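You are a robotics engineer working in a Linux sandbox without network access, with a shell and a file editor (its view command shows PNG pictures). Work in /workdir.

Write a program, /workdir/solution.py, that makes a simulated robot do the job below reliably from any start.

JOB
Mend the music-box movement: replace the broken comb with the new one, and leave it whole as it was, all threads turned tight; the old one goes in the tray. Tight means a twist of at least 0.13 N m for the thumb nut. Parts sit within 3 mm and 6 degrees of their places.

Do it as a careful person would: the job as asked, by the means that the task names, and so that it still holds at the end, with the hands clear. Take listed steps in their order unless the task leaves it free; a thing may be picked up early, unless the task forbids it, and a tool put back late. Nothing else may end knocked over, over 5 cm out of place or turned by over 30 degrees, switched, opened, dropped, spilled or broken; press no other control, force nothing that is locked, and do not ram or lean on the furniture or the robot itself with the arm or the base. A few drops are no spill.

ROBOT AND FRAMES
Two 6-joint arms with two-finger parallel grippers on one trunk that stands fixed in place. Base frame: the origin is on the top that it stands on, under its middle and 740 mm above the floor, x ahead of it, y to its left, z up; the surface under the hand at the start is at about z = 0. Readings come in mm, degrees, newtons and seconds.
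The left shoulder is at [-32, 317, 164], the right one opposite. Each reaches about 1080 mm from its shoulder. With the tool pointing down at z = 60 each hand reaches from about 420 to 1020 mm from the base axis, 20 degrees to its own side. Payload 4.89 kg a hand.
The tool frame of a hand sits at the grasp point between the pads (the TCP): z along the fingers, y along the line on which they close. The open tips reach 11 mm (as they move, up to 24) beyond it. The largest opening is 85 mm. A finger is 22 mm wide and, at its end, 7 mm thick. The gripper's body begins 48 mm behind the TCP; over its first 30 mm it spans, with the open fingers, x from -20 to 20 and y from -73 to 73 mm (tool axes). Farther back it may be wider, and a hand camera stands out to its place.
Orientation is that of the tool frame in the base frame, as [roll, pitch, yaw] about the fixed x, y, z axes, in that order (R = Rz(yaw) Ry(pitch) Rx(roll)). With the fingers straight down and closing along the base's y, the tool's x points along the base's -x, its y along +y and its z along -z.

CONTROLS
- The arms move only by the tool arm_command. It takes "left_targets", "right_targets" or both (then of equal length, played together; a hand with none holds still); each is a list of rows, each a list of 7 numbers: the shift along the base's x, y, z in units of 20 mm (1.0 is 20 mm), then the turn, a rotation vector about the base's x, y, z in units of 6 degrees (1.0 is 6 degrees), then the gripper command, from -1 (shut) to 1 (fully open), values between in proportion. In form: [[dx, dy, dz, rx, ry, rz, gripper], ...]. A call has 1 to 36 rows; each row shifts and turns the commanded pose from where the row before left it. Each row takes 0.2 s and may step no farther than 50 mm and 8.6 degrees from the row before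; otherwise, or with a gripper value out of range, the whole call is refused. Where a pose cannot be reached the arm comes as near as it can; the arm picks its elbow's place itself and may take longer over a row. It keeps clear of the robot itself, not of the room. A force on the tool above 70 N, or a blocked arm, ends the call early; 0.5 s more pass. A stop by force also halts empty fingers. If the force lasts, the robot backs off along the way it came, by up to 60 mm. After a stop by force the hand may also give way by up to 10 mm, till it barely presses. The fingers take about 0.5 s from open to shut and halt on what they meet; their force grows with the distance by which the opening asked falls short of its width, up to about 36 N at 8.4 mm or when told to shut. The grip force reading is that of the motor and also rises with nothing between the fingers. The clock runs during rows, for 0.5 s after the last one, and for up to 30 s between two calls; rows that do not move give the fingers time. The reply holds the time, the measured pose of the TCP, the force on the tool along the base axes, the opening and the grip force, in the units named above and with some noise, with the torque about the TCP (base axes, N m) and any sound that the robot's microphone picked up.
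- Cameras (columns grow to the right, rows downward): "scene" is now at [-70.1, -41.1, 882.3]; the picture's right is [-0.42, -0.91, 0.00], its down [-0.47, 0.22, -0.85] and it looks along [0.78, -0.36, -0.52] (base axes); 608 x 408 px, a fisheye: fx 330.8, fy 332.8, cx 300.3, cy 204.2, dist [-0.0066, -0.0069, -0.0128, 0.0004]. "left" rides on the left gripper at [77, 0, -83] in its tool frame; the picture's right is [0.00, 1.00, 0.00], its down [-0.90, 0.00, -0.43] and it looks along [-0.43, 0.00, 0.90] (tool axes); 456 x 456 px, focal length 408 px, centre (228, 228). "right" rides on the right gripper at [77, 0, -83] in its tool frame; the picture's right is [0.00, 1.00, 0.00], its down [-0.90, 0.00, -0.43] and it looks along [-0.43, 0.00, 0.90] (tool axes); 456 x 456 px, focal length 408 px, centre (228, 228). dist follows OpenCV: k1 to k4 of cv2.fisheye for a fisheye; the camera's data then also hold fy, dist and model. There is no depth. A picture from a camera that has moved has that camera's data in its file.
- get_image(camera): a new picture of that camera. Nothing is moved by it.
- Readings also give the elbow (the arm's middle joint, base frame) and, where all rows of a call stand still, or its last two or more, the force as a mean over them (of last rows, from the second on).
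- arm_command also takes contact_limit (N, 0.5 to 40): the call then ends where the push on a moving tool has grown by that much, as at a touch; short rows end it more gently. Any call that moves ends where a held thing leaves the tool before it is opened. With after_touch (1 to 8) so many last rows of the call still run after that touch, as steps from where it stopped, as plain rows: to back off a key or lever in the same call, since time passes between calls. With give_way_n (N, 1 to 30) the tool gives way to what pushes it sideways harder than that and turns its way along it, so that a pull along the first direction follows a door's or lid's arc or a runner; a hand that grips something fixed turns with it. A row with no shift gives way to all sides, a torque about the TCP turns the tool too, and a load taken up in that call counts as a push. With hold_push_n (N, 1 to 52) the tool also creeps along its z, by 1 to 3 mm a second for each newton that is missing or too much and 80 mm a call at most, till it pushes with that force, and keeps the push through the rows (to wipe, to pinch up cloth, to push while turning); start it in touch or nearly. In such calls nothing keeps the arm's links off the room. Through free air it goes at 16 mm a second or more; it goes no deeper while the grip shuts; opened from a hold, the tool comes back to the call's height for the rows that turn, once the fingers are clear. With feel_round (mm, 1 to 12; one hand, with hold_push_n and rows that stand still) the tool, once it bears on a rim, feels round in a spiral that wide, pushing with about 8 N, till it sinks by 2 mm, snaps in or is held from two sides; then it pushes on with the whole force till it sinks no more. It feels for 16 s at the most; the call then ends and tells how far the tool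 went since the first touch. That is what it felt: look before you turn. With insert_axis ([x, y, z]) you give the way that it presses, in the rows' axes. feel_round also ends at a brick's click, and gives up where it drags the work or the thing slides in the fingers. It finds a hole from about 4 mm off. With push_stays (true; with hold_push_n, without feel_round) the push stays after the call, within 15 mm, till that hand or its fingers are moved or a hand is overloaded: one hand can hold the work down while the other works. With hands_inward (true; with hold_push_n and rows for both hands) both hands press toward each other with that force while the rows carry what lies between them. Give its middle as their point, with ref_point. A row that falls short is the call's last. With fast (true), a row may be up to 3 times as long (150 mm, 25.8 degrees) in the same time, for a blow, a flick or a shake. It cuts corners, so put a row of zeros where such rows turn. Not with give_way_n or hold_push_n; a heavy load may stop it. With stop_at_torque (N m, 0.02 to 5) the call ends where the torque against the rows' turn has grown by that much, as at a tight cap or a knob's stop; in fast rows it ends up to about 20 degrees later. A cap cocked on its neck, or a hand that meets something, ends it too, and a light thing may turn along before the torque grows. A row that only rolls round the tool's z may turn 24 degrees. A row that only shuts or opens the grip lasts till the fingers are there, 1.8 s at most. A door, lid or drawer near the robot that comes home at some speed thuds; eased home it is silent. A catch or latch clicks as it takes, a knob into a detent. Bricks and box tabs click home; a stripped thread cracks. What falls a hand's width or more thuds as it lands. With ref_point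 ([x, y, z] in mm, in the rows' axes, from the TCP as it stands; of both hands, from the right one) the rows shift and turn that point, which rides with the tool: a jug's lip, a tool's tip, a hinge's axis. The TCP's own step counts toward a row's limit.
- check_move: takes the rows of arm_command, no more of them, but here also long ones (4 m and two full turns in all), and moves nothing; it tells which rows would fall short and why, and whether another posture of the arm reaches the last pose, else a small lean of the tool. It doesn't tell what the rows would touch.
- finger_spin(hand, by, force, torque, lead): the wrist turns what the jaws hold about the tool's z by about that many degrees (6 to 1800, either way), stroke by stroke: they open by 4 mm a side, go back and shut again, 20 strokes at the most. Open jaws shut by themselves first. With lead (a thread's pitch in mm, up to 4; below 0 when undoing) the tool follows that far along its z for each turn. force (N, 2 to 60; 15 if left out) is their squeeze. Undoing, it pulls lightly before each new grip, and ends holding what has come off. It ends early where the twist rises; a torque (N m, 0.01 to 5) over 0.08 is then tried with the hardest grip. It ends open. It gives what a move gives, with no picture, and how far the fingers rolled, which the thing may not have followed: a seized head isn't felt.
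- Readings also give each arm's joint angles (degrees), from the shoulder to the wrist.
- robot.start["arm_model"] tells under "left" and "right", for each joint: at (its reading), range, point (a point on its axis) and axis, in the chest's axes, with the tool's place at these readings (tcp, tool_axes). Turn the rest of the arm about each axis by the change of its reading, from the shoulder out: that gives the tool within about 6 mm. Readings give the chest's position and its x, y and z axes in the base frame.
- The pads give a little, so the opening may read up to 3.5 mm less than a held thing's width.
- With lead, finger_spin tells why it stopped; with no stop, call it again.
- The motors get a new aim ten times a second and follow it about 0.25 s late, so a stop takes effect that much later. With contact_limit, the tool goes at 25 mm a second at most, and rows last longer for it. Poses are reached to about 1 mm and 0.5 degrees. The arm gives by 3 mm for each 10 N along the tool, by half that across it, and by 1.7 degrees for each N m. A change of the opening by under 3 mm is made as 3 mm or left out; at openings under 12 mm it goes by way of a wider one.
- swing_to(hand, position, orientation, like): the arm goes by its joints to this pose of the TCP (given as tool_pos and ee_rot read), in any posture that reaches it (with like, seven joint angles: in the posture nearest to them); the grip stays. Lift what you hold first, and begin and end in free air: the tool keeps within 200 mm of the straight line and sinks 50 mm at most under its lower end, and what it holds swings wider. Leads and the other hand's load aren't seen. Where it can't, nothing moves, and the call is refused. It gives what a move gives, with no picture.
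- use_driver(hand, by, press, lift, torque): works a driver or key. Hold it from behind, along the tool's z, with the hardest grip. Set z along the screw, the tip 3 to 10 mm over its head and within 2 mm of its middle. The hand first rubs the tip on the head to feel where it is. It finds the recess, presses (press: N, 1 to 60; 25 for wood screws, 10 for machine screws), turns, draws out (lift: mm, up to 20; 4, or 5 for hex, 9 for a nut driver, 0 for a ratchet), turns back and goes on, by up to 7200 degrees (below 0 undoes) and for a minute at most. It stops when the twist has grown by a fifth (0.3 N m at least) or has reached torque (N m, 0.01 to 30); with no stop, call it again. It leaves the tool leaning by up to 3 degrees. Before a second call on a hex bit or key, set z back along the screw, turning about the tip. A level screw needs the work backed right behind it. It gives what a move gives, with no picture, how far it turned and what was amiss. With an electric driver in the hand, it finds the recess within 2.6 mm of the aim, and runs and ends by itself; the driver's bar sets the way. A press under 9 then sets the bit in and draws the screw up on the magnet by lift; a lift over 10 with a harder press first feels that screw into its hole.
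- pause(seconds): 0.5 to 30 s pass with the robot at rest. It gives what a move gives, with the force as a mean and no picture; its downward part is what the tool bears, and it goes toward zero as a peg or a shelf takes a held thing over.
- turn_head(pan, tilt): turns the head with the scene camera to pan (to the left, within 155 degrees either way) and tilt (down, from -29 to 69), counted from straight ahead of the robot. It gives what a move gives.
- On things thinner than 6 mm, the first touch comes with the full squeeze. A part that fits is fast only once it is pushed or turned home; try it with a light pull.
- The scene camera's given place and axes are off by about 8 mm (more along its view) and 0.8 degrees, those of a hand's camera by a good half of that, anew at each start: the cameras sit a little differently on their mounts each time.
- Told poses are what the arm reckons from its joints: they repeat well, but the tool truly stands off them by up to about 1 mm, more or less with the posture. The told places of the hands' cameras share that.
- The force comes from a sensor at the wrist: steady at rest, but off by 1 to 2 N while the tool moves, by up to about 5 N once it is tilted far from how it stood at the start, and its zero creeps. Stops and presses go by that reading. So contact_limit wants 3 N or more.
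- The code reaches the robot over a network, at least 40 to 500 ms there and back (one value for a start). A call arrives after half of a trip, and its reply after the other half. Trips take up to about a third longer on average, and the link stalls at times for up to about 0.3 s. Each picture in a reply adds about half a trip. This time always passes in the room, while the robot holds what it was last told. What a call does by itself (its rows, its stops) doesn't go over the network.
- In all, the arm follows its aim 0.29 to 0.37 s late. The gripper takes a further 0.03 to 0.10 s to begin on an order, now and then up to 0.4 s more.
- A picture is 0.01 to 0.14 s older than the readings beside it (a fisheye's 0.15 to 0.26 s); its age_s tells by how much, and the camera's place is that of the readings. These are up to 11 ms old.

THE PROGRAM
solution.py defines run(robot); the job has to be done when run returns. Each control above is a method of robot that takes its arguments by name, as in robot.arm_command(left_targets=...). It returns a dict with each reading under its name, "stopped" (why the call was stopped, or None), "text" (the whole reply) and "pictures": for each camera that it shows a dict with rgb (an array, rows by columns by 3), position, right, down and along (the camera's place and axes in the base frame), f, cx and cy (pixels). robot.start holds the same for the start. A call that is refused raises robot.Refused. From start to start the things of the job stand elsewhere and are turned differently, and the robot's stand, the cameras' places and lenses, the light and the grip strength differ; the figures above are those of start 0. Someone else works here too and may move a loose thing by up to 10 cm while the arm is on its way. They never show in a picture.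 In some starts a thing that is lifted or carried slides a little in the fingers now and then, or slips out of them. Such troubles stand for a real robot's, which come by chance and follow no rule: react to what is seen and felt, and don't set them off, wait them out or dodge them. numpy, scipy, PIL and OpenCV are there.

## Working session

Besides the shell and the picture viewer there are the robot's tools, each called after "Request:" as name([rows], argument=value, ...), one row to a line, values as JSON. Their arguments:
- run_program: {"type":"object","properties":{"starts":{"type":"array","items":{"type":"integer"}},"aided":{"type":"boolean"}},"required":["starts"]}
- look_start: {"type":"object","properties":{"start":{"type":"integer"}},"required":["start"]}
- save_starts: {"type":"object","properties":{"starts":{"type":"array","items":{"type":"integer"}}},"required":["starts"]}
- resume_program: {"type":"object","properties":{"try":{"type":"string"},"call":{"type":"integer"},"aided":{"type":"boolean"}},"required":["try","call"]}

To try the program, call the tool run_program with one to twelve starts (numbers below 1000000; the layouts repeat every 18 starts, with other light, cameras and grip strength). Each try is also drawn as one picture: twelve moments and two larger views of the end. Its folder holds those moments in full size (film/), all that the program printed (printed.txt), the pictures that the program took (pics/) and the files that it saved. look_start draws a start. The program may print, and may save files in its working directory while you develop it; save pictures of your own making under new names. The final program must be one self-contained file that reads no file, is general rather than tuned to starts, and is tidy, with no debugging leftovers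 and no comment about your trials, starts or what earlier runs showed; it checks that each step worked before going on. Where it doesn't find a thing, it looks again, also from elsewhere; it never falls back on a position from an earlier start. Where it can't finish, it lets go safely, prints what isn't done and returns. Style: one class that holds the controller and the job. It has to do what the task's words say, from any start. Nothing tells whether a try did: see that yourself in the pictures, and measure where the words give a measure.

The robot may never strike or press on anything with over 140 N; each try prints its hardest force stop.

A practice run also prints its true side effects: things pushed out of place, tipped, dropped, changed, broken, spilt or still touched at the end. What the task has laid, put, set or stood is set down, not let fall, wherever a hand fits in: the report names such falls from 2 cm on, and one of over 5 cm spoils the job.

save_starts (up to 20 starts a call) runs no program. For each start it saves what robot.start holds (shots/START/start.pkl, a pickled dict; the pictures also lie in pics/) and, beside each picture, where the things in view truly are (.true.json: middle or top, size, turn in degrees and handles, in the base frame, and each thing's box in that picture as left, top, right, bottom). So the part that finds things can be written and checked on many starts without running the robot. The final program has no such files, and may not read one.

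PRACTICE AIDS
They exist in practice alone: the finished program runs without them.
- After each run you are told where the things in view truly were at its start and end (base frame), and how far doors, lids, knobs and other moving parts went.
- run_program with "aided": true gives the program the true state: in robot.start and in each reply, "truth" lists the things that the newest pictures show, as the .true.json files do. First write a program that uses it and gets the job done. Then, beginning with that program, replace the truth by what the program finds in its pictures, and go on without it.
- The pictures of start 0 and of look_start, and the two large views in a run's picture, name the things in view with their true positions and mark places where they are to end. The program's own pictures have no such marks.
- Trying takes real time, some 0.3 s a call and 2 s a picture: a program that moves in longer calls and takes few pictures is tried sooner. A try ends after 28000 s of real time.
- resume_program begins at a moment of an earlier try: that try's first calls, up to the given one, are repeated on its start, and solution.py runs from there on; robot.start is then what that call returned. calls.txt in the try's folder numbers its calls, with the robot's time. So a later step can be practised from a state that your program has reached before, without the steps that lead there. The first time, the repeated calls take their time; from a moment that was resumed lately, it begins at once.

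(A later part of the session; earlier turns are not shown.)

Request:
run_program(starts=[28,29,30,31,32,33,34,35,36,37,38,39], aided=true)

```text
start 28: the program ran to its end; ended at 929 s after 272 calls; force stops 0; side effects: none; picture: runs/018_start28/film.png
truly, at the start (base frame, mm): music box movement middle [511.0, -475.0, 31.0], turned 22.0 degrees; new comb middle [432.0, -316.0, 16.0], turned -31.0 degrees; clamp bar middle [503.0, -508.0, 48.0], turned 22.0 degrees; dust cover middle [511.0, -475.0, 61.0], turned 22.0 degrees; broken comb middle [499.0, -498.0, 40.0], turned 22.0 degrees; scrap top [735.0, -365.0, 4.0], turned 177.0 degrees; thread stand leaflet middle [330.0, -134.0, 133.0], turned -180.0 degrees; lower mast middle [248.0, 65.0, 62.0], turned -180.0 degrees; thread stand base middle [400.0, 150.0, 34.0], turned 180.0 degrees; peg block middle [220.0, 65.0, 11.0], turned -180.0 degrees; blue thread cone middle [215.0, 170.0, 50.0], turned -180.0 degrees; cone cup middle [585.0, 49.0, 6.0], turned 180.0 degrees
truly, at the end (base frame, mm): music box movement middle [510.0, -474.0, 31.0], turned 21.0 degrees; new comb middle [432.0, -316.0, 16.0], turned -31.0 degrees; dust cover middle [744.0, -492.0, 39.0], turned 0.0 degrees; scrap top [735.0, -365.0, 4.0], turned 177.0 degrees; tray middle [735.0, -365.0, 11.0], turned 177.0 degrees; music box leaflet middle [766.0, -187.0, 133.0], turned 0.0 degrees; thread stand leaflet middle [330.0, -134.0, 133.0], turned -180.0 degrees; lower mast middle [248.0, 65.0, 62.0], turned -180.0 degrees; cone holder middle [694.0, 54.0, 20.0], turned -180.0 degrees; thread stand base middle [400.0, 150.0, 34.0], turned 180.0 degrees; peg block middle [220.0, 65.0, 11.0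], turned -180.0 degrees; cone cup middle [585.0, 49.0, 6.0], turned 180.0 degrees; blue thread cone middle [215.0, 170.0, 50.0], turned -180.0 degrees
inject 2 thumb nut
Trying again: the thumb nut slipped out of the fingers.
Trying again: the fingers missed the thumb nut.
Giving up: the thumb nut is not to be seen.
Not done: undoing a thumb nut; undoing a thumb nut; taking the clamp bar off; laying the old comb in the tray; fitting the new comb; fitting the clamp bar; tightening a thumb nut; tightening a thumb nut; putting the cover back

start 29: the program ran to its end; ended at 1255 s after 308 calls; force stops 0; side effects: none; picture: runs/018_start29/film.png
truly, at the start (base frame, mm): music box movement middle [653.0, -448.0, 31.0], turned -20.0 degrees; new comb middle [384.0, -452.0, 16.0], turned -22.0 degrees; clamp bar middle [625.0, -468.0, 48.0], turned -20.0 degrees; dust cover middle [653.0, -448.0, 61.0], turned -20.0 degrees; thumb nut middle [599.0, -458.0, 61.0], turned -20.0 degrees; thumb nut middle [650.0, -477.0, 61.0], turned -20.0 degrees; broken comb middle [629.0, -457.0, 40.0], turned -20.0 degrees; scrap top [875.0, -325.0, 4.0], turned 0.0 degrees; thread stand leaflet middle [330.0, -134.0, 133.0], turned -180.0 degrees; comb rest middle [384.0, -453.0, 6.0], turned -22.0 degrees; cone cup middle [585.0, 49.0, 6.0], turned 180.0 degrees; lower mast middle [248.0, 65.0, 62.0], turned -180.0 degrees; music box leaflet middle [765.0, -136.0, 133.0], turned 0.0 degrees; thread stand base middle [400.0, 150.0, 34.0], turned 180.0 degrees; cone holder middle [694.0, 54.0, 20.0], turned -180.0 degrees; cone cup middle [580.0, 137.0, 6.0], turned 180.0 degrees
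truly, at the end (base frame, mm): music box movement middle [652.0, -449.0, 31.0], turned -21.0 degrees; new comb middle [385.0, -462.0, 16.0], turned -25.0 degrees; clamp bar middle [679.0, -313.0, 5.0], turned 0.0 degrees; dust cover middle [457.0, -336.0, 39.0], turned 0.0 degrees; broken comb middle [875.0, -324.0, 8.0], turned 0.0 degrees; scrap top [875.0, -325.0, 4.0], turned 0.0 degrees; comb rest middle [384.0, -454.0, 6.0], turned -22.0 degrees; thread stand leaflet middle [330.0, -134.0, 133.0], turned -180.0 degrees; cone cup middle [585.0, 49.0, 6.0], turned 180.0 degrees; lower mast middle [248.0, 65.0, 62.0], turned -180.0 degrees; music box leaflet middle [765.0, -136.0, 133.0], turned 0.0 degrees; thread stand base middle [400.0, 150.0, 34.0], turned 180.0 degrees; cone holder middle [694.0, 54.0, 20.0], turned -180.0 degrees; cone cup middle [580.0, 137.0, 6.0], turned 180.0 degrees
inject 1 dust cover
Trying again: the dust cover slipped out of the fingers.
inject 5 old comb
Trying again: the old comb slipped out of the fingers.
inject 6 new comb
Trying again: the new comb slipped out of the fingers.
Trying again: the new comb is not where it was.
Trying again: the new comb is not where it was.
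Trying again: the new comb is not where it was.
Trying again: the new comb is not where it was.
Trying again: the new comb is not where it was.
Trying again: the new comb is not where it was.
Trying again: the new comb is not where it was.
Trying again: the new comb is not where it was.
Trying again: the new comb is not where it was.
Trying again: the new comb is not where it was.
Trying again: the new comb is not where it was.
Not done: fitting the new comb; fitting the clamp bar; tightening a thumb nut; tightening a thumb nut; putting the cover back

start 30: the program ran to its end; ended at 637 s after 170 calls; force stops 0; side effects: mb nut0 on the floor; picture: runs/018_start30/film.png
truly, at the start (base frame, mm): music box movement middle [672.0, -331.0, 31.0], turned 26.0 degrees; new comb middle [448.0, -390.0, 16.0], turned -27.0 degrees; clamp bar middle [666.0, -365.0, 48.0], turned 26.0 degrees; dust cover middle [672.0, -331.0, 61.0], turned 26.0 degrees; thumb nut middle [642.0, -377.0, 61.0], turned 26.0 degrees; thumb nut middle [690.0, -353.0, 61.0], turned 26.0 degrees; broken comb middle [661.0, -354.0, 40.0], turned 26.0 degrees; scrap top [925.0, -275.0, 4.0], turned 0.0 degrees; thread stand leaflet middle [380.0, -84.0, 133.0], turned -180.0 degrees; comb rest middle [447.0, -391.0, 6.0], turned -27.0 degrees; lower mast middle [298.0, 115.0, 62.0], turned -180.0 degrees; cone cup middle [635.0, 99.0, 6.0], turned 180.0 degrees; thread stand base middle [450.0, 200.0, 34.0], turned 180.0 degrees; peg block middle [270.0, 115.0, 11.0], turned -180.0 degrees; cone cup middle [630.0, 187.0, 6.0], turned 180.0 degrees; music box leaflet middle [815.0, -86.0, 133.0], turned 0.0 degrees
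truly, at the end (base frame, mm): music box movement middle [670.0, -330.0, 31.0], turned 26.0 degrees; new comb middle [448.0, -390.0, 16.0], turned -27.0 degrees; clamp bar middle [664.0, -364.0, 48.0], turned 26.0 degrees; dust cover middle [781.0, -449.0, 39.0], turned 30.0 degrees; thumb nut middle [689.0, -352.0, 61.0], turned 26.0 degrees; broken comb middle [659.0, -354.0, 40.0], turned 26.0 degrees; scrap top [925.0, -275.0, 4.0], turned 0.0 degrees; thread stand leaflet middle [380.0, -84.0, 133.0], turned -180.0 degrees; comb rest middle [447.0, -391.0, 6.0], turned -27.0 degrees; lower mast middle [298.0, 115.0, 62.0], turned -180.0 degrees; tray middle [925.0, -275.0, 11.0], turned 0.0 degrees; cone cup middle [635.0, 99.0, 6.0], turned 180.0 degrees; music box leaflet middle [815.0, -86.0, 133.0], turned 0.0 degrees; thread stand base middle [450.0, 200.0, 34.0], turned 180.0 degrees; peg block middle [270.0, 115.0, 11.0], turned -180.0 degrees; cone cup middle [630.0, 187.0, 6.0], turned 180.0 degrees
inject 2 thumb nut
Trying again: the thumb nut slipped out of the fingers.
Giving up: the thumb nut is not to be seen.
Not done: undoing a thumb nut; undoing a thumb nut; taking the clamp bar off; laying the old comb in the tray; fitting the new comb; fitting the clamp bar; tightening a thumb nut; tightening a thumb nut; putting the cover back

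start 31: the program ran to its end; ended at 737 s after 178 calls; force stops 0; side effects: mb nut0 on the floor; picture: runs/018_start31/film.png
truly, at the start (base frame, mm): music box movement middle [678.0, -387.0, 31.0], turned 9.0 degrees; new comb middle [506.0, -293.0, 16.0], turned -37.0 degrees; clamp bar middle [662.0, -418.0, 48.0], turned 9.0 degrees; dust cover middle [678.0, -387.0, 61.0], turned 9.0 degrees; thumb nut middle [636.0, -422.0, 61.0], turned 9.0 degrees; thumb nut middle [689.0, -414.0, 61.0], turned 9.0 degrees; broken comb middle [661.0, -407.0, 40.0], turned 9.0 degrees; scrap top [925.0, -275.0, 4.0], turned 0.0 degrees; thread stand leaflet middle [380.0, -84.0, 133.0], turned -180.0 degrees; lower mast middle [298.0, 115.0, 62.0], turned -180.0 degrees; comb rest middle [505.0, -294.0, 6.0], turned -37.0 degrees
truly, at the end (base frame, mm): music box movement middle [677.0, -387.0, 31.0], turned 8.0 degrees; new comb middle [506.0, -293.0, 16.0], turned -37.0 degrees; clamp bar middle [661.0, -417.0, 48.0], turned 8.0 degrees; dust cover middle [472.0, -465.0, 39.0], turned 0.0 degrees; thumb nut middle [688.0, -413.0, 61.0], turned 8.0 degrees; broken comb middle [659.0, -406.0, 40.0], turned 8.0 degrees; scrap top [925.0, -275.0, 4.0], turned 0.0 degrees; comb rest middle [505.0, -294.0, 6.0], turned -37.0 degrees; thread stand leaflet middle [380.0, -84.0, 133.0], turned -180.0 degrees; tray middle [925.0, -275.0, 11.0], turned 0.0 degrees; music box leaflet middle [820.0, -87.0, 133.0], turned 0.0 degrees; lower mast middle [298.0, 115.0, 62.0], turned -180.0 degrees
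inject 1 dust cover
Trying again: the dust cover slipped out of the fingers.
inject 2 thumb nut
Trying again: the thumb nut slipped out of the fingers.
Giving up: the thumb nut is not to be seen.
Not done: undoing a thumb nut; undoing a thumb nut; taking the clamp bar off; laying the old comb in the tray; fitting the new comb; fitting the clamp bar; tightening a thumb nut; tightening a thumb nut; putting the cover back

start 32: the program ran to its end; ended at 764 s after 170 calls; force stops 0; side effects: none; picture: runs/018_start32/film.png
truly, at the start (base frame, mm): music box movement middle [744.0, -326.0, 31.0], turned -7.0 degrees; new comb middle [510.0, -292.0, 16.0], turned 28.0 degrees; clamp bar middle [721.0, -351.0, 48.0], turned -7.0 degrees; dust cover middle [744.0, -326.0, 61.0], turned -7.0 degrees; thumb nut middle [694.0, -348.0, 61.0], turned -7.0 degrees; thumb nut middle [748.0, -355.0, 61.0], turned -7.0 degrees; broken comb middle [722.0, -340.0, 40.0], turned -7.0 degrees; scrap top [1025.0, -225.0, 4.0], turned 0.0 degrees; thread stand leaflet middle [480.0, -34.0, 133.0], turned -180.0 degrees; lower mast middle [398.0, 165.0, 62.0], turned -180.0 degrees; peg block middle [370.0, 165.0, 11.0], turned -180.0 degrees; comb rest middle [510.0, -294.0, 6.0], turned 28.0 degrees; red thread cone middle [250.0, 180.0, 50.0], turned 180.0 degrees; blue thread cone middle [365.0, 270.0, 50.0], turned -180.0 degrees; thread stand base middle [550.0, 250.0, 34.0], turned 180.0 degrees; cone cup middle [735.0, 149.0, 6.0], turned 180.0 degrees
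truly, at the end (base frame, mm): music box movement middle [742.0, -326.0, 31.0], turned -8.0 degrees; new comb middle [510.0, -292.0, 16.0], turned 28.0 degrees; clamp bar middle [719.0, -352.0, 49.0], turned -8.0 degrees; dust cover middle [381.0, -389.0, 39.0], turned -60.0 degrees; thumb nut middle [328.0, -204.0, 11.0], turned -92.0 degrees; broken comb middle [720.0, -340.0, 40.0], turned -8.0 degrees; scrap top [1025.0, -225.0, 4.0], turned 0.0 degrees; thread stand leaflet middle [480.0, -34.0, 133.0], turned -180.0 degrees; tail boom middle [77.0, -145.0, 25.0], turned 0.0 degrees; shaft block middle [80.0, -78.0, 15.0], turned 0.0 degrees; comb rest middle [510.0, -294.0, 6.0], turned 28.0 degrees; lower mast middle [398.0, 165.0, 62.0], turned -180.0 degrees; peg block middle [370.0, 165.0, 11.0], turned -180.0 degrees; red thread cone middle [250.0, 180.0, 50.0], turned 180.0 degrees; blue thread cone middle [365.0, 270.0, 50.0], turned -180.0 degrees; thread stand base middle [550.0, 250.0, 34.0], turned 180.0 degrees
inject 1 dust cover
Trying again: the dust cover slipped out of the fingers.
inject 3 thumb nut
Trying again: the thumb nut slipped out of the fingers.
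Trying again: the hand does not reach its aim.
Trying again: the hand does not reach its aim.
Trying again: the hand does not reach its aim.
Trying again: the hand does not reach its aim.
Trying again: the hand does not reach its aim.
Trying again: the hand does not reach its aim.
Trying again: the hand does not reach its aim.
Trying again: the hand does not reach its aim.
Trying again: the hand does not reach its aim.
Trying again: the hand does not reach its aim.
Trying again: the hand does not reach its aim.
Not done: undoing a thumb nut; taking the clamp bar off; laying the old comb in the tray; fitting the new comb; fitting the clamp bar; tightening a thumb nut; tightening a thumb nut; putting the cover back

start 33: the program ran to its end; ended at 651 s after 217 calls; force stops 0; side effects: none; picture: runs/018_start33/film.png
truly, at the start (base frame, mm): music box movement middle [734.0, -381.0, 31.0], turned -41.0 degrees; new comb middle [514.0, -352.0, 16.0], turned -2.0 degrees; clamp bar middle [701.0, -389.0, 48.0], turned -41.0 degrees; dust cover middle [734.0, -381.0, 61.0], turned -41.0 degrees; thumb nut middle [680.0, -372.0, 61.0], turned -41.0 degrees; thumb nut middle [721.0, -407.0, 61.0], turned -41.0 degrees; broken comb middle [708.0, -381.0, 40.0], turned -41.0 degrees; scrap top [975.0, -275.0, 4.0], turned 0.0 degrees; thread stand leaflet middle [430.0, -84.0, 133.0], turned -180.0 degrees; lower mast middle [348.0, 115.0, 62.0], turned -180.0 degrees; peg block middle [320.0, 115.0, 11.0], turned -180.0 degrees; red thread cone middle [200.0, 130.0, 50.0], turned 180.0 degrees; comb rest middle [514.0, -354.0, 6.0], turned -2.0 degrees; blue thread cone middle [315.0, 220.0, 50.0], turned -180.0 degrees; thread stand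 base middle [500.0, 200.0, 34.0], turned 180.0 degrees; yellow thread cone middle [210.0, 230.0, 50.0], turned -180.0 degrees
truly, at the end (base frame, mm): music box movement middle [733.0, -381.0, 31.0], turned -41.0 degrees; new comb middle [514.0, -352.0, 16.0], turned -2.0 degrees; clamp bar middle [700.0, -389.0, 48.0], turned -41.0 degrees; dust cover middle [565.0, -501.0, 39.0], turned -4.0 degrees; thumb nut middle [611.0, -418.0, 11.0], turned -107.0 degrees; thumb nut middle [720.0, -407.0, 61.0], turned -41.0 degrees; broken comb middle [708.0, -381.0, 40.0], turned -41.0 degrees; scrap top [975.0, -275.0, 4.0], turned 0.0 degrees; comb rest middle [514.0, -354.0, 6.0], turned -2.0 degrees; thread stand leaflet middle [430.0, -84.0, 133.0], turned -180.0 degrees; lower mast middle [348.0, 115.0, 62.0], turned -180.0 degrees; peg block middle [320.0, 115.0, 11.0], turned -180.0 degrees; red thread cone middle [200.0, 130.0, 50.0], turned 180.0 degrees; blue thread cone middle [315.0, 220.0, 50.0], turned -180.0 degrees; thread stand base middle [500.0, 200.0, 34.0], turned 180.0 degrees; yellow thread cone middle [210.0, 230.0, 50.0], turned -180.0 degrees
inject 1 dust cover
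Trying again: the dust cover slipped out of the fingers.
inject 2 thumb nut
Trying again: the thumb nut slipped out of the fingers.
Trying again: something is in the hand's way.
Trying again: something is in the hand's way.
Trying again: something is in the hand's way.
Trying again: something is in the hand's way.
Trying again: something is in the hand's way.
Trying again: something is in the hand's way.
Trying again: something is in the hand's way.
Trying again: something is in the hand's way.
Trying again: something is in the hand's way.
Trying again: something is in the hand's way.
Trying again: something is in the hand's way.
Not done: undoing a thumb nut; undoing a thumb nut; taking the clamp bar off; laying the old comb in the tray; fitting the new comb; fitting the clamp bar; tightening a thumb nut; tightening a thumb nut; putting the cover back

start 34: the program ran to its end; ended at 1750 s after 460 calls; force stops 0; side effects: none; picture: runs/018_start34/film.png
truly, at the start (base frame, mm): music box movement middle [645.0, -386.0, 31.0], turned 41.0 degrees; new comb middle [416.0, -383.0, 16.0], turned 40.0 degrees; clamp bar middle [649.0, -420.0, 48.0], turned 41.0 degrees; dust cover middle [645.0, -386.0, 61.0], turned 41.0 degrees; thumb nut middle [628.0, -438.0, 61.0], turned 41.0 degrees; thumb nut middle [669.0, -402.0, 61.0], turned 41.0 degrees; broken comb middle [641.0, -411.0, 40.0], turned 41.0 degrees; scrap top [925.0, -275.0, 4.0], turned 0.0 degrees; thread stand leaflet middle [380.0, -84.0, 133.0], turned -180.0 degrees; comb rest middle [417.0, -384.0, 6.0], turned 40.0 degrees; lower mast middle [298.0, 115.0, 62.0], turned -180.0 degrees; cone cup middle [635.0, 99.0, 6.0], turned 180.0 degrees; peg block middle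 [270.0, 115.0, 11.0], turned -180.0 degrees; thread stand base middle [450.0, 200.0, 34.0], turned 180.0 degrees; music box leaflet middle [819.0, -51.0, 133.0], turned -2.0 degrees; cone cup middle [630.0, 187.0, 6.0], turned 180.0 degrees
truly, at the end (base frame, mm): music box movement middle [642.0, -385.0, 31.0], turned 39.0 degrees; new comb middle [637.0, -411.0, 40.0], turned 37.0 degrees; clamp bar middle [644.0, -420.0, 48.0], turned 40.0 degrees; dust cover middle [642.0, -385.0, 61.0], turned 39.0 degrees; thumb nut middle [623.0, -437.0, 61.0], turned -17.0 degrees; thumb nut middle [665.0, -403.0, 61.0], turned 130.0 degrees; broken comb middle [925.0, -275.0, 8.0], turned 0.0 degrees; scrap top [925.0, -275.0, 4.0], turned 0.0 degrees; thread stand leaflet middle [380.0, -84.0, 133.0], turned -180.0 degrees; comb rest middle [417.0, -384.0, 6.0], turned 40.0 degrees; tray middle [925.0, -275.0, 11.0], turned 0.0 degrees; lower mast middle [298.0, 115.0, 62.0], turned -180.0 degrees; music box leaflet middle [819.0, -51.0, 133.0], turned -2.0 degrees; cone cup middle [635.0, 99.0, 6.0], turned 180.0 degrees; peg block middle [270.0, 115.0, 11.0], turned -180.0 degrees; thread stand base middle [450.0, 200.0, 34.0], turned 180.0 degrees
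inject 2 thumb nut
Trying again: the thumb nut slipped out of the fingers.
Trying again: something is in the hand's way.
Trying again: something is in the hand's way.
inject 5 old comb
Trying again: the old comb slipped out of the fingers.
Trying again: the new comb has slid in the fingers.
inject 8 thumb nut
Trying again: the thumb nut slipped out of the fingers.
Trying again: something is in the hand's way.
Trying again: something is in the hand's way.
inject 9 thumb nut
Trying again: the thumb nut slipped out of the fingers.
The movement is mended.

start 35: the program ran to its end; ended at 1222 s after 260 calls; force stops 0; side effects: none; picture: runs/018_start35/film.png
truly, at the start (base frame, mm): music box movement middle [668.0, -343.0, 31.0], turned 24.0 degrees; new comb middle [443.0, -331.0, 16.0], turned -10.0 degrees; clamp bar middle [661.0, -377.0, 48.0], turned 24.0 degrees; dust cover middle [668.0, -343.0, 61.0], turned 24.0 degrees; thumb nut middle [637.0, -388.0, 61.0], turned 24.0 degrees; thumb nut middle [686.0, -366.0, 61.0], turned 24.0 degrees; broken comb middle [657.0, -367.0, 40.0], turned 24.0 degrees; scrap top [875.0, -275.0, 4.0], turned 0.0 degrees; thread stand leaflet middle [330.0, -84.0, 133.0], turned -180.0 degrees; music box leaflet middle [770.0, -85.0, 133.0], turned -1.0 degrees; cone cup middle [585.0, 99.0, 6.0], turned 180.0 degrees; lower mast middle [248.0, 115.0, 62.0], turned -180.0 degrees; thread stand base middle [400.0, 200.0, 34.0], turned 180.0 degrees; cone cup middle [580.0, 187.0, 6.0], turned 180.0 degrees; tray middle [875.0, -275.0, 11.0], turned 0.0 degrees; cone holder middle [694.0, 104.0, 20.0], turned -180.0 degrees
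truly, at the end (base frame, mm): music box movement middle [665.0, -343.0, 31.0], turned 23.0 degrees; new comb middle [653.0, -366.0, 40.0], turned 23.0 degrees; clamp bar middle [658.0, -376.0, 48.0], turned 22.0 degrees; dust cover middle [667.0, -343.0, 61.0], turned 23.0 degrees; thumb nut middle [633.0, -387.0, 61.0], turned 94.0 degrees; thumb nut middle [682.0, -366.0, 61.0], turned 88.0 degrees; broken comb middle [875.0, -272.0, 8.0], turned 0.0 degrees; scrap top [875.0, -275.0, 4.0], turned 0.0 degrees; tray middle [875.0, -275.0, 11.0], turned 0.0 degrees; comb rest middle [443.0, -333.0, 6.0], turned -10.0 degrees; thread stand leaflet middle [330.0, -84.0, 133.0], turned -180.0 degrees; music box leaflet middle [770.0, -85.0, 133.0], turned -1.0 degrees; cone cup middle [585.0, 99.0, 6.0], turned 180.0 degrees; lower mast middle [248.0, 115.0, 62.0], turned -180.0 degrees; thread stand base middle [400.0, 200.0, 34.0], turned 180.0 degrees; cone cup middle [580.0, 187.0, 6.0], turned 180.0 degrees
inject 10 dust cover
Trying again: the dust cover slipped out of the fingers.
The movement is mended.

start 36: the program ran to its end; ended at 409 s after 144 calls; force stops 0; side effects: none; picture: runs/018_start36/film.png
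truly, at the start (base frame, mm): music box movement middle [632.0, -435.0, 31.0], turned 23.0 degrees; new comb middle [424.0, -417.0, 16.0], turned -2.0 degrees; clamp bar middle [624.0, -468.0, 48.0], turned 23.0 degrees; dust cover middle [632.0, -435.0, 61.0], turned 23.0 degrees; thumb nut middle [599.0, -478.0, 61.0], turned 23.0 degrees; thumb nut middle [649.0, -458.0, 61.0], turned 23.0 degrees; broken comb middle [620.0, -457.0, 40.0], turned 23.0 degrees; scrap top [925.0, -325.0, 4.0], turned 0.0 degrees; thread stand leaflet middle [380.0, -134.0, 133.0], turned -180.0 degrees; lower mast middle [298.0, 65.0, 62.0], turned -180.0 degrees; comb rest middle [424.0, -419.0, 6.0], turned -2.0 degrees; peg block middle [270.0, 65.0, 11.0], turned -180.0 degrees; blue thread cone middle [265.0, 170.0, 50.0], turned -180.0 degrees; thread stand base middle [450.0, 150.0, 34.0], turned 180.0 degrees; red thread cone middle [150.0, 80.0, 50.0], turned 180.0 degrees; cone cup middle [635.0, 49.0, 6.0], turned 180.0 degrees
truly, at the end (base frame, mm): music box movement middle [630.0, -434.0, 31.0], turned 22.0 degrees; new comb middle [424.0, -417.0, 16.0], turned -2.0 degrees; clamp bar middle [622.0, -467.0, 48.0], turned 22.0 degrees; dust cover middle [465.0, -313.0, 39.0], turned 0.0 degrees; thumb nut middle [382.0, -564.0, 8.0], turned 155.0 degrees; broken comb middle [618.0, -457.0, 40.0], turned 22.0 degrees; scrap top [925.0, -325.0, 4.0], turned 0.0 degrees; thread stand leaflet middle [380.0, -134.0, 133.0], turned -180.0 degrees; lower mast middle [298.0, 65.0, 62.0], turned -180.0 degrees; peg block middle [270.0, 65.0, 11.0], turned -180.0 degrees; blue thread cone middle [265.0, 170.0, 50.0], turned -180.0 degrees; thread stand base middle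 [450.0, 150.0, 34.0], turned 180.0 degrees; red thread cone middle [150.0, 80.0, 50.0], turned 180.0 degrees; cone cup middle [635.0, 49.0, 6.0], turned 180.0 degrees; yellow thread cone middle [160.0, 180.0, 50.0], turned -180.0 degrees; cone cup middle [630.0, 137.0, 6.0], turned 180.0 degrees
Trying again: the dust cover slipped out of the fingers.
inject 2 thumb nut
Trying again: the thumb nut slipped out of the fingers.
Trying again: the hand does not reach its aim.
Trying again: the hand does not reach its aim.
Trying again: the hand does not reach its aim.
Trying again: the hand does not reach its aim.
Trying again: the hand does not reach its aim.
Trying again: the hand does not reach its aim.
Trying again: the hand does not reach its aim.
Trying again: the hand does not reach its aim.
Trying again: the hand does not reach its aim.
Trying again: the hand does not reach its aim.
Trying again: the hand does not reach its aim.
Not done: undoing a thumb nut; undoing a thumb nut; taking the clamp bar off; laying the old comb in the tray; fitting the new comb; fitting the clamp bar; tightening a thumb nut; tightening a thumb nut; putting the cover back

start 37: the program ran to its end; ended at 747 s after 243 calls; force stops 0; side effects: none; picture: runs/018_start37/film.png
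truly, at the start (base frame, mm): music box movement middle [583.0, -421.0, 31.0], turned -48.0 degrees; new comb middle [389.0, -414.0, 16.0], turned -34.0 degrees; clamp bar middle [549.0, -425.0, 48.0], turned -48.0 degrees; dust cover middle [583.0, -421.0, 61.0], turned -48.0 degrees; thumb nut middle [531.0, -405.0, 61.0], turned -48.0 degrees; thumb nut middle [567.0, -445.0, 61.0], turned -48.0 degrees; broken comb middle [558.0, -417.0, 40.0], turned -48.0 degrees; scrap top [825.0, -325.0, 4.0], turned 0.0 degrees; thread stand leaflet middle [280.0, -134.0, 133.0], turned 180.0 degrees; cone cup middle [535.0, 49.0, 6.0], turned 180.0 degrees; music box leaflet middle [716.0, -124.0, 133.0], turned 0.0 degrees; cone holder middle [644.0, 54.0, 20.0], turned 180.0 degrees; comb rest middle [389.0, -415.0, 6.0], turned -34.0 degrees; cone cup middle [530.0, 137.0, 6.0], turned 180.0 degrees; cone holder middle [632.0, 127.0, 20.0], turned 180.0 degrees; thread stand base middle [350.0, 150.0, 34.0], turned 180.0 degrees
truly, at the end (base frame, mm): music box movement middle [582.0, -421.0, 31.0], turned -48.0 degrees; new comb middle [389.0, -414.0, 16.0], turned -34.0 degrees; clamp bar middle [548.0, -425.0, 48.0], turned -48.0 degrees; dust cover middle [813.0, -452.0, 39.0], turned 0.0 degrees; thumb nut middle [471.0, -368.0, 11.0], turned -52.0 degrees; thumb nut middle [566.0, -445.0, 61.0], turned -47.0 degrees; broken comb middle [557.0, -417.0, 40.0], turned -48.0 degrees; scrap top [825.0, -325.0, 4.0], turned 0.0 degrees; comb rest middle [389.0, -415.0, 6.0], turned -34.0 degrees; thread stand leaflet middle [280.0, -134.0, 133.0], turned 180.0 degrees; cone cup middle [535.0, 49.0, 6.0], turned 180.0 degrees; music box leaflet middle [716.0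, -124.0, 133.0], turned 0.0 degrees; cone holder middle [644.0, 54.0, 20.0], turned 180.0 degrees; cone cup middle [530.0, 137.0, 6.0], turned 180.0 degrees; cone holder middle [632.0, 127.0, 20.0], turned 180.0 degrees; thread stand base middle [350.0, 150.0, 34.0], turned 180.0 degrees
inject 1 dust cover
Trying again: the dust cover slipped out of the fingers.
inject 2 thumb nut
Trying again: the thumb nut slipped out of the fingers.
Trying again: something is in the hand's way.
Trying again: the fingers missed the thumb nut.
Trying again: the fingers missed the thumb nut.
Trying again: something is in the hand's way.
Trying again: something is in the hand's way.
Trying again: something is in the hand's way.
Trying again: something is in the hand's way.
Trying again: something is in the hand's way.
Trying again: the fingers missed the thumb nut.
Trying again: something is in the hand's way.
Trying again: something is in the hand's way.
Not done: undoing a thumb nut; undoing a thumb nut; taking the clamp bar off; laying the old comb in the tray; fitting the new comb; fitting the clamp bar; tightening a thumb nut; tightening a thumb nut; putting the cover back

start 38: the program ran to its end; ended at 1357 s after 366 calls; force stops 0; side effects: none; picture: runs/018_start38/film.png
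truly, at the start (base frame, mm): music box movement middle [457.0, -470.0, 31.0], turned 15.0 degrees; new comb middle [511.0, -305.0, 16.0], turned 29.0 degrees; clamp bar middle [445.0, -502.0, 48.0], turned 15.0 degrees; dust cover middle [457.0, -470.0, 61.0], turned 15.0 degrees; thumb nut middle [419.0, -509.0, 61.0], turned 15.0 degrees; thumb nut middle [471.0, -495.0, 61.0], turned 15.0 degrees; broken comb middle [442.0, -491.0, 40.0], turned 15.0 degrees; scrap top [760.0, -351.0, 4.0], turned 157.0 degrees; thread stand leaflet middle [380.0, -134.0, 133.0], turned -180.0 degrees; cone cup middle [635.0, 49.0, 6.0], turned 180.0 degrees; music box leaflet middle [820.0, -117.0, 133.0], turned 1.0 degrees; cone holder middle [744.0, 54.0, 20.0], turned -180.0 degrees; cone cup middle [630.0, 137.0, 6.0], turned 180.0 degrees; comb rest middle [512.0, -306.0, 6.0], turned 29.0 degrees; thread stand base middle [450.0, 150.0, 34.0], turned 180.0 degrees; cone holder middle [732.0, 127.0, 20.0], turned -180.0 degrees
truly, at the end (base frame, mm): music box movement middle [452.0, -468.0, 31.0], turned 12.0 degrees; new comb middle [436.0, -487.0, 40.0], turned 12.0 degrees; clamp bar middle [439.0, -499.0, 48.0], turned 12.0 degrees; dust cover middle [453.0, -467.0, 61.0], turned 12.0 degrees; thumb nut middle [411.0, -505.0, 61.0], turned 135.0 degrees; thumb nut middle [464.0, -494.0, 61.0], turned -146.0 degrees; broken comb middle [762.0, -350.0, 8.0], turned -23.0 degrees; scrap top [760.0, -351.0, 4.0], turned 157.0 degrees; comb rest middle [512.0, -306.0, 6.0], turned 29.0 degrees; thread stand leaflet middle [380.0, -134.0, 133.0], turned -180.0 degrees; cone cup middle [635.0, 49.0, 6.0], turned 180.0 degrees; tray middle [760.0, -351.0, 11.0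], turned 157.0 degrees; music box leaflet middle [820.0, -117.0, 133.0], turned 1.0 degrees; cone holder middle [744.0, 54.0, 20.0], turned -180.0 degrees; cone cup middle [630.0, 137.0, 6.0], turned 180.0 degrees; thread stand base middle [450.0, 150.0, 34.0], turned 180.0 degrees
inject 2 thumb nut
Trying again: the thumb nut slipped out of the fingers.
inject 3 thumb nut
Trying again: the thumb nut slipped out of the fingers.
Trying again: something is in the hand's way.
inject 5 old comb
Trying again: the old comb slipped out of the fingers.
Trying again: the new comb has slid in the fingers.
inject 8 thumb nut
Trying again: the thumb nut slipped out of the fingers.
inject 10 dust cover
Trying again: the dust cover slipped out of the fingers.
The movement is mended.

start 39: the program ran to its end; ended at 2284 s after 522 calls; force stops 0; side effects: none; picture: runs/018_start39/film.png
truly, at the start (base frame, mm): music box movement middle [738.0, -333.0, 31.0], turned -3.0 degrees; new comb middle [515.0, -376.0, 16.0], turned 12.0 degrees; clamp bar middle [716.0, -360.0, 48.0], turned -3.0 degrees; dust cover middle [738.0, -333.0, 61.0], turned -3.0 degrees; thumb nut middle [690.0, -359.0, 61.0], turned -3.0 degrees; thumb nut middle [743.0, -361.0, 61.0], turned -3.0 degrees; broken comb middle [717.0, -348.0, 40.0], turned -3.0 degrees; scrap top [975.0, -325.0, 4.0], turned 0.0 degrees; thread stand leaflet middle [430.0, -134.0, 133.0], turned -180.0 degrees; cone cup middle [685.0, 49.0, 6.0], turned 180.0 degrees; lower mast middle [348.0, 65.0, 62.0], turned -180.0 degrees; thread stand base middle [500.0, 150.0, 34.0], turned 180.0 degrees; cone cup middle [680.0, 137.0, 6.0], turned 180.0 degrees; comb rest middle [515.0, -377.0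, 6.0], turned 12.0 degrees; cone holder middle [794.0, 54.0, 20.0], turned -180.0 degrees; cone holder middle [782.0, 127.0, 20.0], turned -180.0 degrees
truly, at the end (base frame, mm): music box movement middle [732.0, -332.0, 31.0], turned -3.0 degrees; clamp bar middle [558.0, -247.0, 5.0], turned -4.0 degrees; dust cover middle [713.0, -485.0, 39.0], turned 0.0 degrees; comb rest middle [515.0, -377.0, 6.0], turned 12.0 degrees; thread stand leaflet middle [432.0, -130.0, 133.0], turned -179.0 degrees; music box leaflet middle [865.0, -136.0, 133.0], turned 0.0 degrees; cone cup middle [685.0, 49.0, 6.0], turned 180.0 degrees; lower mast middle [348.0, 65.0, 62.0], turned -180.0 degrees; thread stand base middle [500.0, 150.0, 34.0], turned 180.0 degrees; cone cup middle [680.0, 137.0, 6.0], turned 180.0 degrees; cone holder middle [794.0, 54.0, 20.0], turned -180.0 degrees; cone holder middle [782.0, 127.0, 20.0], turned -180.0 degrees; peg block middle [320.0, 65.0, 11.0], turned -180.0 degrees; cone cup middle [675.0, 225.0, 6.0], turned 180.0 degrees; blue thread cone middle [315.0, 170.0, 50.0], turned -180.0 degrees; cone holder middle [770.0, 200.0, 20.0], turned -180.0 degrees
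inject 2 thumb nut
Trying again: the thumb nut slipped out of the fingers.
Trying again: the clamp bar slipped out of the fingers.
inject 7 clamp bar
Trying again: the clamp bar slipped out of the fingers.
Trying again: the clamp bar slipped out of the fingers.
Trying again: the clamp bar is not found.
Trying again: the clamp bar is not found.
Trying again: the clamp bar is not found.
Trying again: the clamp bar is not found.
Trying again: the clamp bar is not found.
Trying again: the clamp bar is not found.
Trying again: the clamp bar is not found.
Trying again: the clamp bar is not found.
Trying again: the clamp bar is not found.
Trying again: the clamp bar is not found.
Not done: fitting the clamp bar; tightening a thumb nut; tightening a thumb nut; putting the cover back
```

```bash
cd /workdir/dev && cat lg.sh; cat > br.sh <<'EOF'
#!/bin/bash
# br.sh RUN [from-pattern] [lines]: brief log of the recovery
sed -n "/${2:-INJECT}/,\$p" ../runs/$1/log.txt | grep -E "INJECT|TROUBLE|match|grip |spot|feel left|STOP|${4:-ZZZ}" | sed -E 's/ +/ /g; s/\[ /[/g; s/\.[0-9]+ ?\]/]/g; s/([0-9]{2,})\.[0-9]+/\1/g; s/RuntimeError//; s/ F\[.*STOP/ STOP/; s/ t[0-9]+ / /; s/arm_co //' | cut -c1-190 | head -${3:-30}
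EOF
chmod +x br.sh; for s in 28 33; do echo == $s; ./br.sh 018_start$s INJECT.thumb 30; done
```

```text
#!/bin/bash
# lg.sh run [from-regex] [lines]
sed -n "/${2:-STEP}/,\$p" /workdir/runs/$1/log.txt | sed -E 's/ +/ /g; s/\[ /[/g; s/, /,/g; s/ T\[[^]]*\]//; s/arm_co //; s/_model//; s/.contact_limit.: /cl/; s/stopped in row ([0-9]+) \(right hand\): the force on the tool changed.*/touch r\1/; s/ t[0-9.]+ \[/ [/; s/\{.force[^}]*\}//' | grep -v '^ view\|^ seek' | head -${3:-80} | cut -c1-${4:-190}
== 28
INJECT thumb nut
TROUBLE ('the thumb nut slipped out of the fingers')
 grip thumb nut jaws 36 at [-0. 0. 26] yaw 22 lean 0
 match [15, 16, 17] thumb nut at [538 -435 99] q 0.29 (7s) mid [538 -460 52] yaw 1 tilt 9 TRUE [([557, -460, 38], 90), ([526, -498, 61], 0)]
 match [18, 19, 20] thumb nut at None q 0.39 (3s) mid [755 -242 10] yaw 19 tilt 90 TRUE []
 match [21, 22, 23] thumb nut at [755 -242 10] q 0.35 (7s) mid [761 -252 41] yaw 148 tilt 101 TRUE []
 match [24, 25, 26] thumb nut at [487 -471 -0] q 0.32 (7s) mid [443 -474 47] yaw 48 tilt 149 TRUE [([557, -460, 38], 90), ([526, -498, 61], 0)]
 match [27, 28, 29] thumb nut at [443 -474 47] q 0.33 (7s) mid [488 -500 64] yaw -80 tilt 44 TRUE [([557, -460, 38], 90), ([526, -498, 61], 0)]
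 match [30, 31, 32] thumb nut at [855 -256 10] q 0.33 (7s) mid [762 -250 43] yaw -89 tilt 60 TRUE []
 match [33, 34, 35] thumb nut at [762 -250 43] q 0.33 (8s) mid [757 -250 42] yaw -97 tilt 57 TRUE []
 match [36, 37, 38] thumb nut at None q 0.48 (4s) mid [855 -258 10] yaw 24 tilt 90 TRUE []
 match [39, 40, 41] thumb nut at [855 -258 10] q 0.40 (8s) mid [861 -259 32] yaw 1 tilt 167 TRUE []
 match [42, 43, 44] thumb nut at [552 -446 -0] q 0.30 (10s) mid [547 -469 68] yaw -13 tilt 130 TRUE [([557, -460, 38], 90), ([526, -498, 61], 0)]
 match [45, 46, 47] thumb nut at [900 -97 13] q 0.43 (9s) mid [824 -202 2] yaw -0 tilt 174 TRUE []
 match [48, 49, 50] thumb nut at [824 -202 2] q 0.29 (9s) mid [768 -251 35] yaw -95 tilt 149 TRUE []
 match [51, 52, 53] thumb nut at None q 0.45 (5s) mid [759 -238 13] yaw 116 tilt 140 TRUE []
 match [54, 55, 56] thumb nut at [759 -238 13] q 0.32 (8s) mid [748 -251 43] yaw 6 tilt 100 TRUE []
 match [57, 58, 59] thumb nut at [449 -485 -0] q 0.34 (9s) mid [471 -522 49] yaw 66 tilt 60 TRUE [([557, -460, 38], 90), ([526, -498, 61], 0)]
 match [60, 61, 62] thumb nut at [471 -522 49] q 0.45 (10s) mid [556 -459 43] yaw -42 tilt 85 TRUE [([557, -460, 38], 90), ([526, -498, 61], 0)]
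 grip thumb nut jaws 36 at [-28 -7.61 13] yaw -40 lean 3
 feel left -0.47
TROUBLE ('the fingers missed the thumb nut')
 grip thumb nut jaws 36 at [0. 0. 26] yaw 21 lean 0
 match [66, 67, 68] thumb nut at [556 -459 43] q 0.31 (10s) mid [567 -460 43] yaw -121 tilt 141 TRUE [([557, -459, 38], 90), ([526, -498, 61], 0)]
 match [69, 70, 71] thumb nut at None q 0.39 (4s) mid [854 -255 10] yaw 25 tilt 90 TRUE []
 match [72, 73, 74] thumb nut at [854 -255 10] q 0.34 (8s) mid [860 -259 33] yaw -11 tilt 169 TRUE []
 match [75, 76, 77] thumb nut at [487 -471 -0] q 0.33 (8s) mid [486 -512 47] yaw -7 tilt 83 TRUE [([557, -459, 38], 90), ([526, -498, 61], 0)]
 match [78, 79, 80] thumb nut at [486 -512 47] q 0.36 (8s) mid [486 -512 53] yaw -48 tilt 101 TRUE [([557, -459, 38], 90), ([526, -498, 61], 0)]
 match [81, 82, 83] thumb nut at [591 -487 9] q 0.37 (8s) mid [544 -465 55] yaw -47 tilt 158 TRUE [([557, -459, 38], 90), ([526, -498, 61], 0)]
 match [84, 85, 86] thumb nut at [544 -465 55] q 0.41 (8s) mid [493 -475 68] yaw 28 tilt 68 TRUE [([557, -459, 38], 90), ([526, -498, 61], 0)]
== 33
INJECT thumb nut
TROUBLE ('the thumb nut slipped out of the fingers')
 grip thumb nut jaws 36 at [-0. 0. 26] yaw -41 lean 0
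 match [25, 26, 27] thumb nut at [639 -315 99] q 0.72 (7s) mid [612 -417 11] yaw 163 tilt 90 TRUE [([611, -418, 11], 90), ([720, -407, 61], 0)]
 match [28, 29, 30] thumb nut at [612 -417 11] q 0.66 (6s) mid [612 -418 11] yaw 163 tilt 90 TRUE [([611, -418, 11], 90), ([720, -407, 61], 0)]
 grip thumb nut jaws 28 at [-19 -0. 23] yaw -17 lean 25
 #96 [579, -408, 74] [-179, 25, 163] STOP stopped in row 13 (right hand): the force on the tool changed by as much as was asked; the commanded pose now lies on the row's line, as far along a
TROUBLE ("something is in the hand's way")
 grip thumb nut jaws 36 at [-17 -0. 22] yaw -17 lean 25
 #100 [578, -407, 74] [-179, 25, 163] STOP stopped in row 13 (right hand): the force on the tool changed by as much as was asked; the commanded pose now lies on the row's line, as far along 
TROUBLE ("something is in the hand's way")
 grip thumb nut jaws 36 at [-17 -0. 22] yaw -17 lean 25
 #104 [578, -408, 73] [-179, 24, 163] STOP stopped in row 13 (right hand): the force on the tool changed by as much as was asked; the commanded pose now lies on the row's line, as far along 
TROUBLE ("something is in the hand's way")
 grip thumb nut jaws 36 at [-17 -0. 22] yaw -17 lean 25
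 #111 [591, -412, 42] [180, 25, 163] STOP stopped in row 5 (right hand): the force on the tool changed by as much as was asked; the commanded pose now lies on the row's line, as far along as
 feel left 15
TROUBLE ("something is in the hand's way")
 grip thumb nut jaws 36 at [0. 0. 26] yaw -41 lean 0
 match [37, 38, 39] thumb nut at [612 -418 11] q 0.77 (6s) mid [612 -418 11] yaw 164 tilt 90 TRUE [([611, -418, 11], 90), ([720, -407, 61], 0)]
 grip thumb nut jaws 28 at [-17 0. 22] yaw -16 lean 25
 #126 [592, -412, 41] [179, 25, 163] STOP stopped in row 5 (right hand): the force on the tool changed by as much as was asked; the commanded pose now lies on the row's line, as far along as
 feel left 14
TROUBLE ("something is in the hand's way")
 grip thumb nut jaws 36 at [0. 0. 26] yaw -41 lean 0
 match [43, 44, 45] thumb nut at [612 -418 11] q 0.76 (8s) mid [611 -418 11] yaw 164 tilt 90 TRUE [([611, -418, 11], 90), ([720, -407, 61], 0)]
 grip thumb nut jaws 36 at [-17 -0. 22] yaw -16 lean 25
 #141 [591, -412, 42] [-179, 25, 163] STOP stopped in row 5 (right hand): the force on the tool changed by as much as was asked; the commanded pose now lies on the row's line, as far along a
 feel left 14
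TROUBLE ("something is in the hand's way")
```

```bash
cd /workdir/dev && sed -i 's/s\/arm_co \/\//s\/arm_co \/\/; s\/stopped in row ([0-9]+) .right hand.: the force on the tool changed.*\/touch r\\1\//' br.sh; for s in 32 36; do echo == $s; ./br.sh 018_start$s INJECT.thumb 9; done; echo == 37;  ./br.sh 018_start37 INJECT.thumb 42 | grep -v 'at \[-*0. -*0. 26\]'; echo == 29; ./br.sh 018_start29 INJECT.new 16 'fit v'
```

```text
== 32
INJECT thumb nut
TROUBLE ('the thumb nut slipped out of the fingers')
 grip thumb nut jaws 36 at [0. 0. 26] yaw -7 lean 0
 match [23, 24, 25] thumb nut at [752 -422 98] q 0.63 (10s) mid [745 -442 8] yaw 0 tilt 180 TRUE [([691, -448, 8], 0), ([745, -442, 8], 180)]
 grip thumb nut jaws 36 at [13 0. -9] yaw -0 lean 25
 feel left -0.19
 spot thumb nut [376. -212. 0.22 -0. ]
 #104 [341, -212, 28] [179, -55, -179] STOP touch r11
 feel left 5.43
== 36
INJECT thumb nut
TROUBLE ('the thumb nut slipped out of the fingers')
 grip thumb nut jaws 36 at [-0. -0. 26] yaw 23 lean 0
 match [19, 20, 21] thumb nut at [545 -498 98] q 0.31 (7s) mid [549 -420 27] yaw -66 tilt 100 TRUE [([647, -457, 61], 0)]
 match [22, 23, 24] thumb nut at [549 -420 27] q 0.33 (7s) mid [607 -471 47] yaw 14 tilt 83 TRUE [([647, -457, 61], 0)]
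 match [25, 26, 27] thumb nut at None q 0.77 (3s) mid [381 -565 8] yaw 0 tilt 180 TRUE [([647, -457, 61], 0)]
 match [28, 29, 30] thumb nut at [381 -565 8] q 0.66 (6s) mid [382 -564 8] yaw -0 tilt 180 TRUE [([382, -564, 8], 180)]
 grip thumb nut jaws 36 at [11 6.54 -9] yaw -30 lean 25
TROUBLE ('the hand does not reach its aim')
== 37
INJECT thumb nut
TROUBLE ('the thumb nut slipped out of the fingers')
 match [19, 20, 21] thumb nut at [463 -338 98] q 0.72 (7s) mid [465 -360 13] yaw -142 tilt 92 TRUE [([465, -362, 11], 90), ([566, -445, 61], 0)]
 grip thumb nut jaws 28 at [-17 0.01 21] yaw 38 lean 25
 #77 [450, -372, 41] [179, 25, -141] STOP touch r8
 feel left 10
TROUBLE ("something is in the hand's way")
 match [25, 26, 27] thumb nut at [465 -360 13] q 0.73 (7s) mid [465 -361 13] yaw -141 tilt 89 TRUE [([465, -362, 11], 90), ([566, -445, 61], 0)]
 grip thumb nut jaws 28 at [-23. -0.02 11] yaw -141 lean 0
 #93 [462, -363, 40] [-180, 0.0, 39] STOP touch r10
 feel left 3.30
TROUBLE ('the fingers missed the thumb nut')
 match [31, 32, 33] thumb nut at [465 -361 13] q 0.69 (6s) mid [462 -357 13] yaw -141 tilt 91 TRUE [([462, -357, 11], 90), ([566, -445, 61], 0)]
 grip thumb nut jaws 36 at [-23. 0.07 10] yaw -141 lean 0
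 #112 [459, -359, 39] [179, -0.1, 38] STOP touch r11
 feel left 2.80
TROUBLE ('the fingers missed the thumb nut')
 match [37, 38, 39] thumb nut at [462 -357 13] q 0.70 (8s) mid [464 -358 12] yaw -142 tilt 90 TRUE [([464, -359, 11], 90), ([566, -445, 61], 0)]
 grip thumb nut jaws 36 at [-23. 0. 11.] yaw -142 lean 0
 #131 [461, -360, 44] [-179, 0.2, 38] STOP touch r5
 feel left 9.33
TROUBLE ("something is in the hand's way")
 match [43, 44, 45] thumb nut at [464 -358 12] q 0.72 (9s) mid [464 -358 12] yaw -142 tilt 90 TRUE [([464, -359, 11], 90), ([566, -445, 61], 0)]
 grip thumb nut jaws 28 at [-23. 0. 11.] yaw -142 lean 0
 #147 [462, -360, 39] [179, 0.4, 38] STOP touch r10
 feel left 4.55
TROUBLE ("something is in the hand's way")
 match [49, 50, 51] thumb nut at [464 -358 12] q 0.72 (10s) mid [464 -358 12] yaw -142 tilt 90 TRUE [([464, -359, 11], 90), ([566, -445, 61], 0)]
 grip thumb nut jaws 36 at [-20 -0. 24] yaw 38 lean 25
 #162 [449, -370, 40] [-179, 24, -141] STOP touch r6
 feel left 7.69
TROUBLE ("something is in the hand's way")
 match [55, 56, 57] thumb nut at [464 -358 12] q 0.72 (9s) mid [464 -358 12] yaw -141 tilt 90 TRUE [([464, -359, 11], 90), ([566, -445, 61], 0)]
 grip thumb nut jaws 28 at [-20 0. 24] yaw 39 lean 25
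 #177 [449, -370, 38] [179, 25, -141] STOP touch r8
== 29
INJECT new comb
TROUBLE ('the new comb slipped out of the fingers')
 grip new comb jaws 85 at [0. 8. 13.] yaw 69 lean 0
 fit v42 movement_model -> [651 -448 0.31 -21] q 0.99 moved [0.06 0.14 0. 0]
 fit v42 plate_model -> [651 -448 0.06 -21] q 0.99 moved [0. 0.06 -0.25 0. ]
 fit v42 shape -> [651 -448 0.31 -21] q 0.99 moved [0. 0. 0. 0.]
 fit v42 comb_model -> [623 -467 36 -20] q 0.27 moved [0.22 -0.36 0. 0]
 match [43, 44, 45] new comb at [384 -452 76] q 0.90 (42s) mid [384 -461 12] yaw -25 tilt 1 TRUE [([385, -462, 16], 0)]
 grip new comb jaws 85 at [0. 8.09 13. ] yaw 65 lean 0
 fit v46 comb_model -> [380 -471 8.66 -24] q 0.78 moved [0.4 0.8 -0.01 -0]
 fit v47 comb_model -> [380 -470 8.66 -24] q 0.49 moved [-0.87 1.1 -0. -0]
TROUBLE ('the new comb is not where it was')
 grip new comb jaws 85 at [-0. 8. 13.] yaw 69 lean 0
 fit v48 movement_model -> [651 -448 0.31 -21] q 0.99 moved [-0.19 0.04 0. -0]
 fit v48 plate_model -> [651 -448 0.17 -21] q 0.99 moved [0. 0.04 -0.14 0. ]
 fit v48 shape -> [651 -448 0.3 -21] q 0.99 moved [-0. 0. 0. -0.]
```

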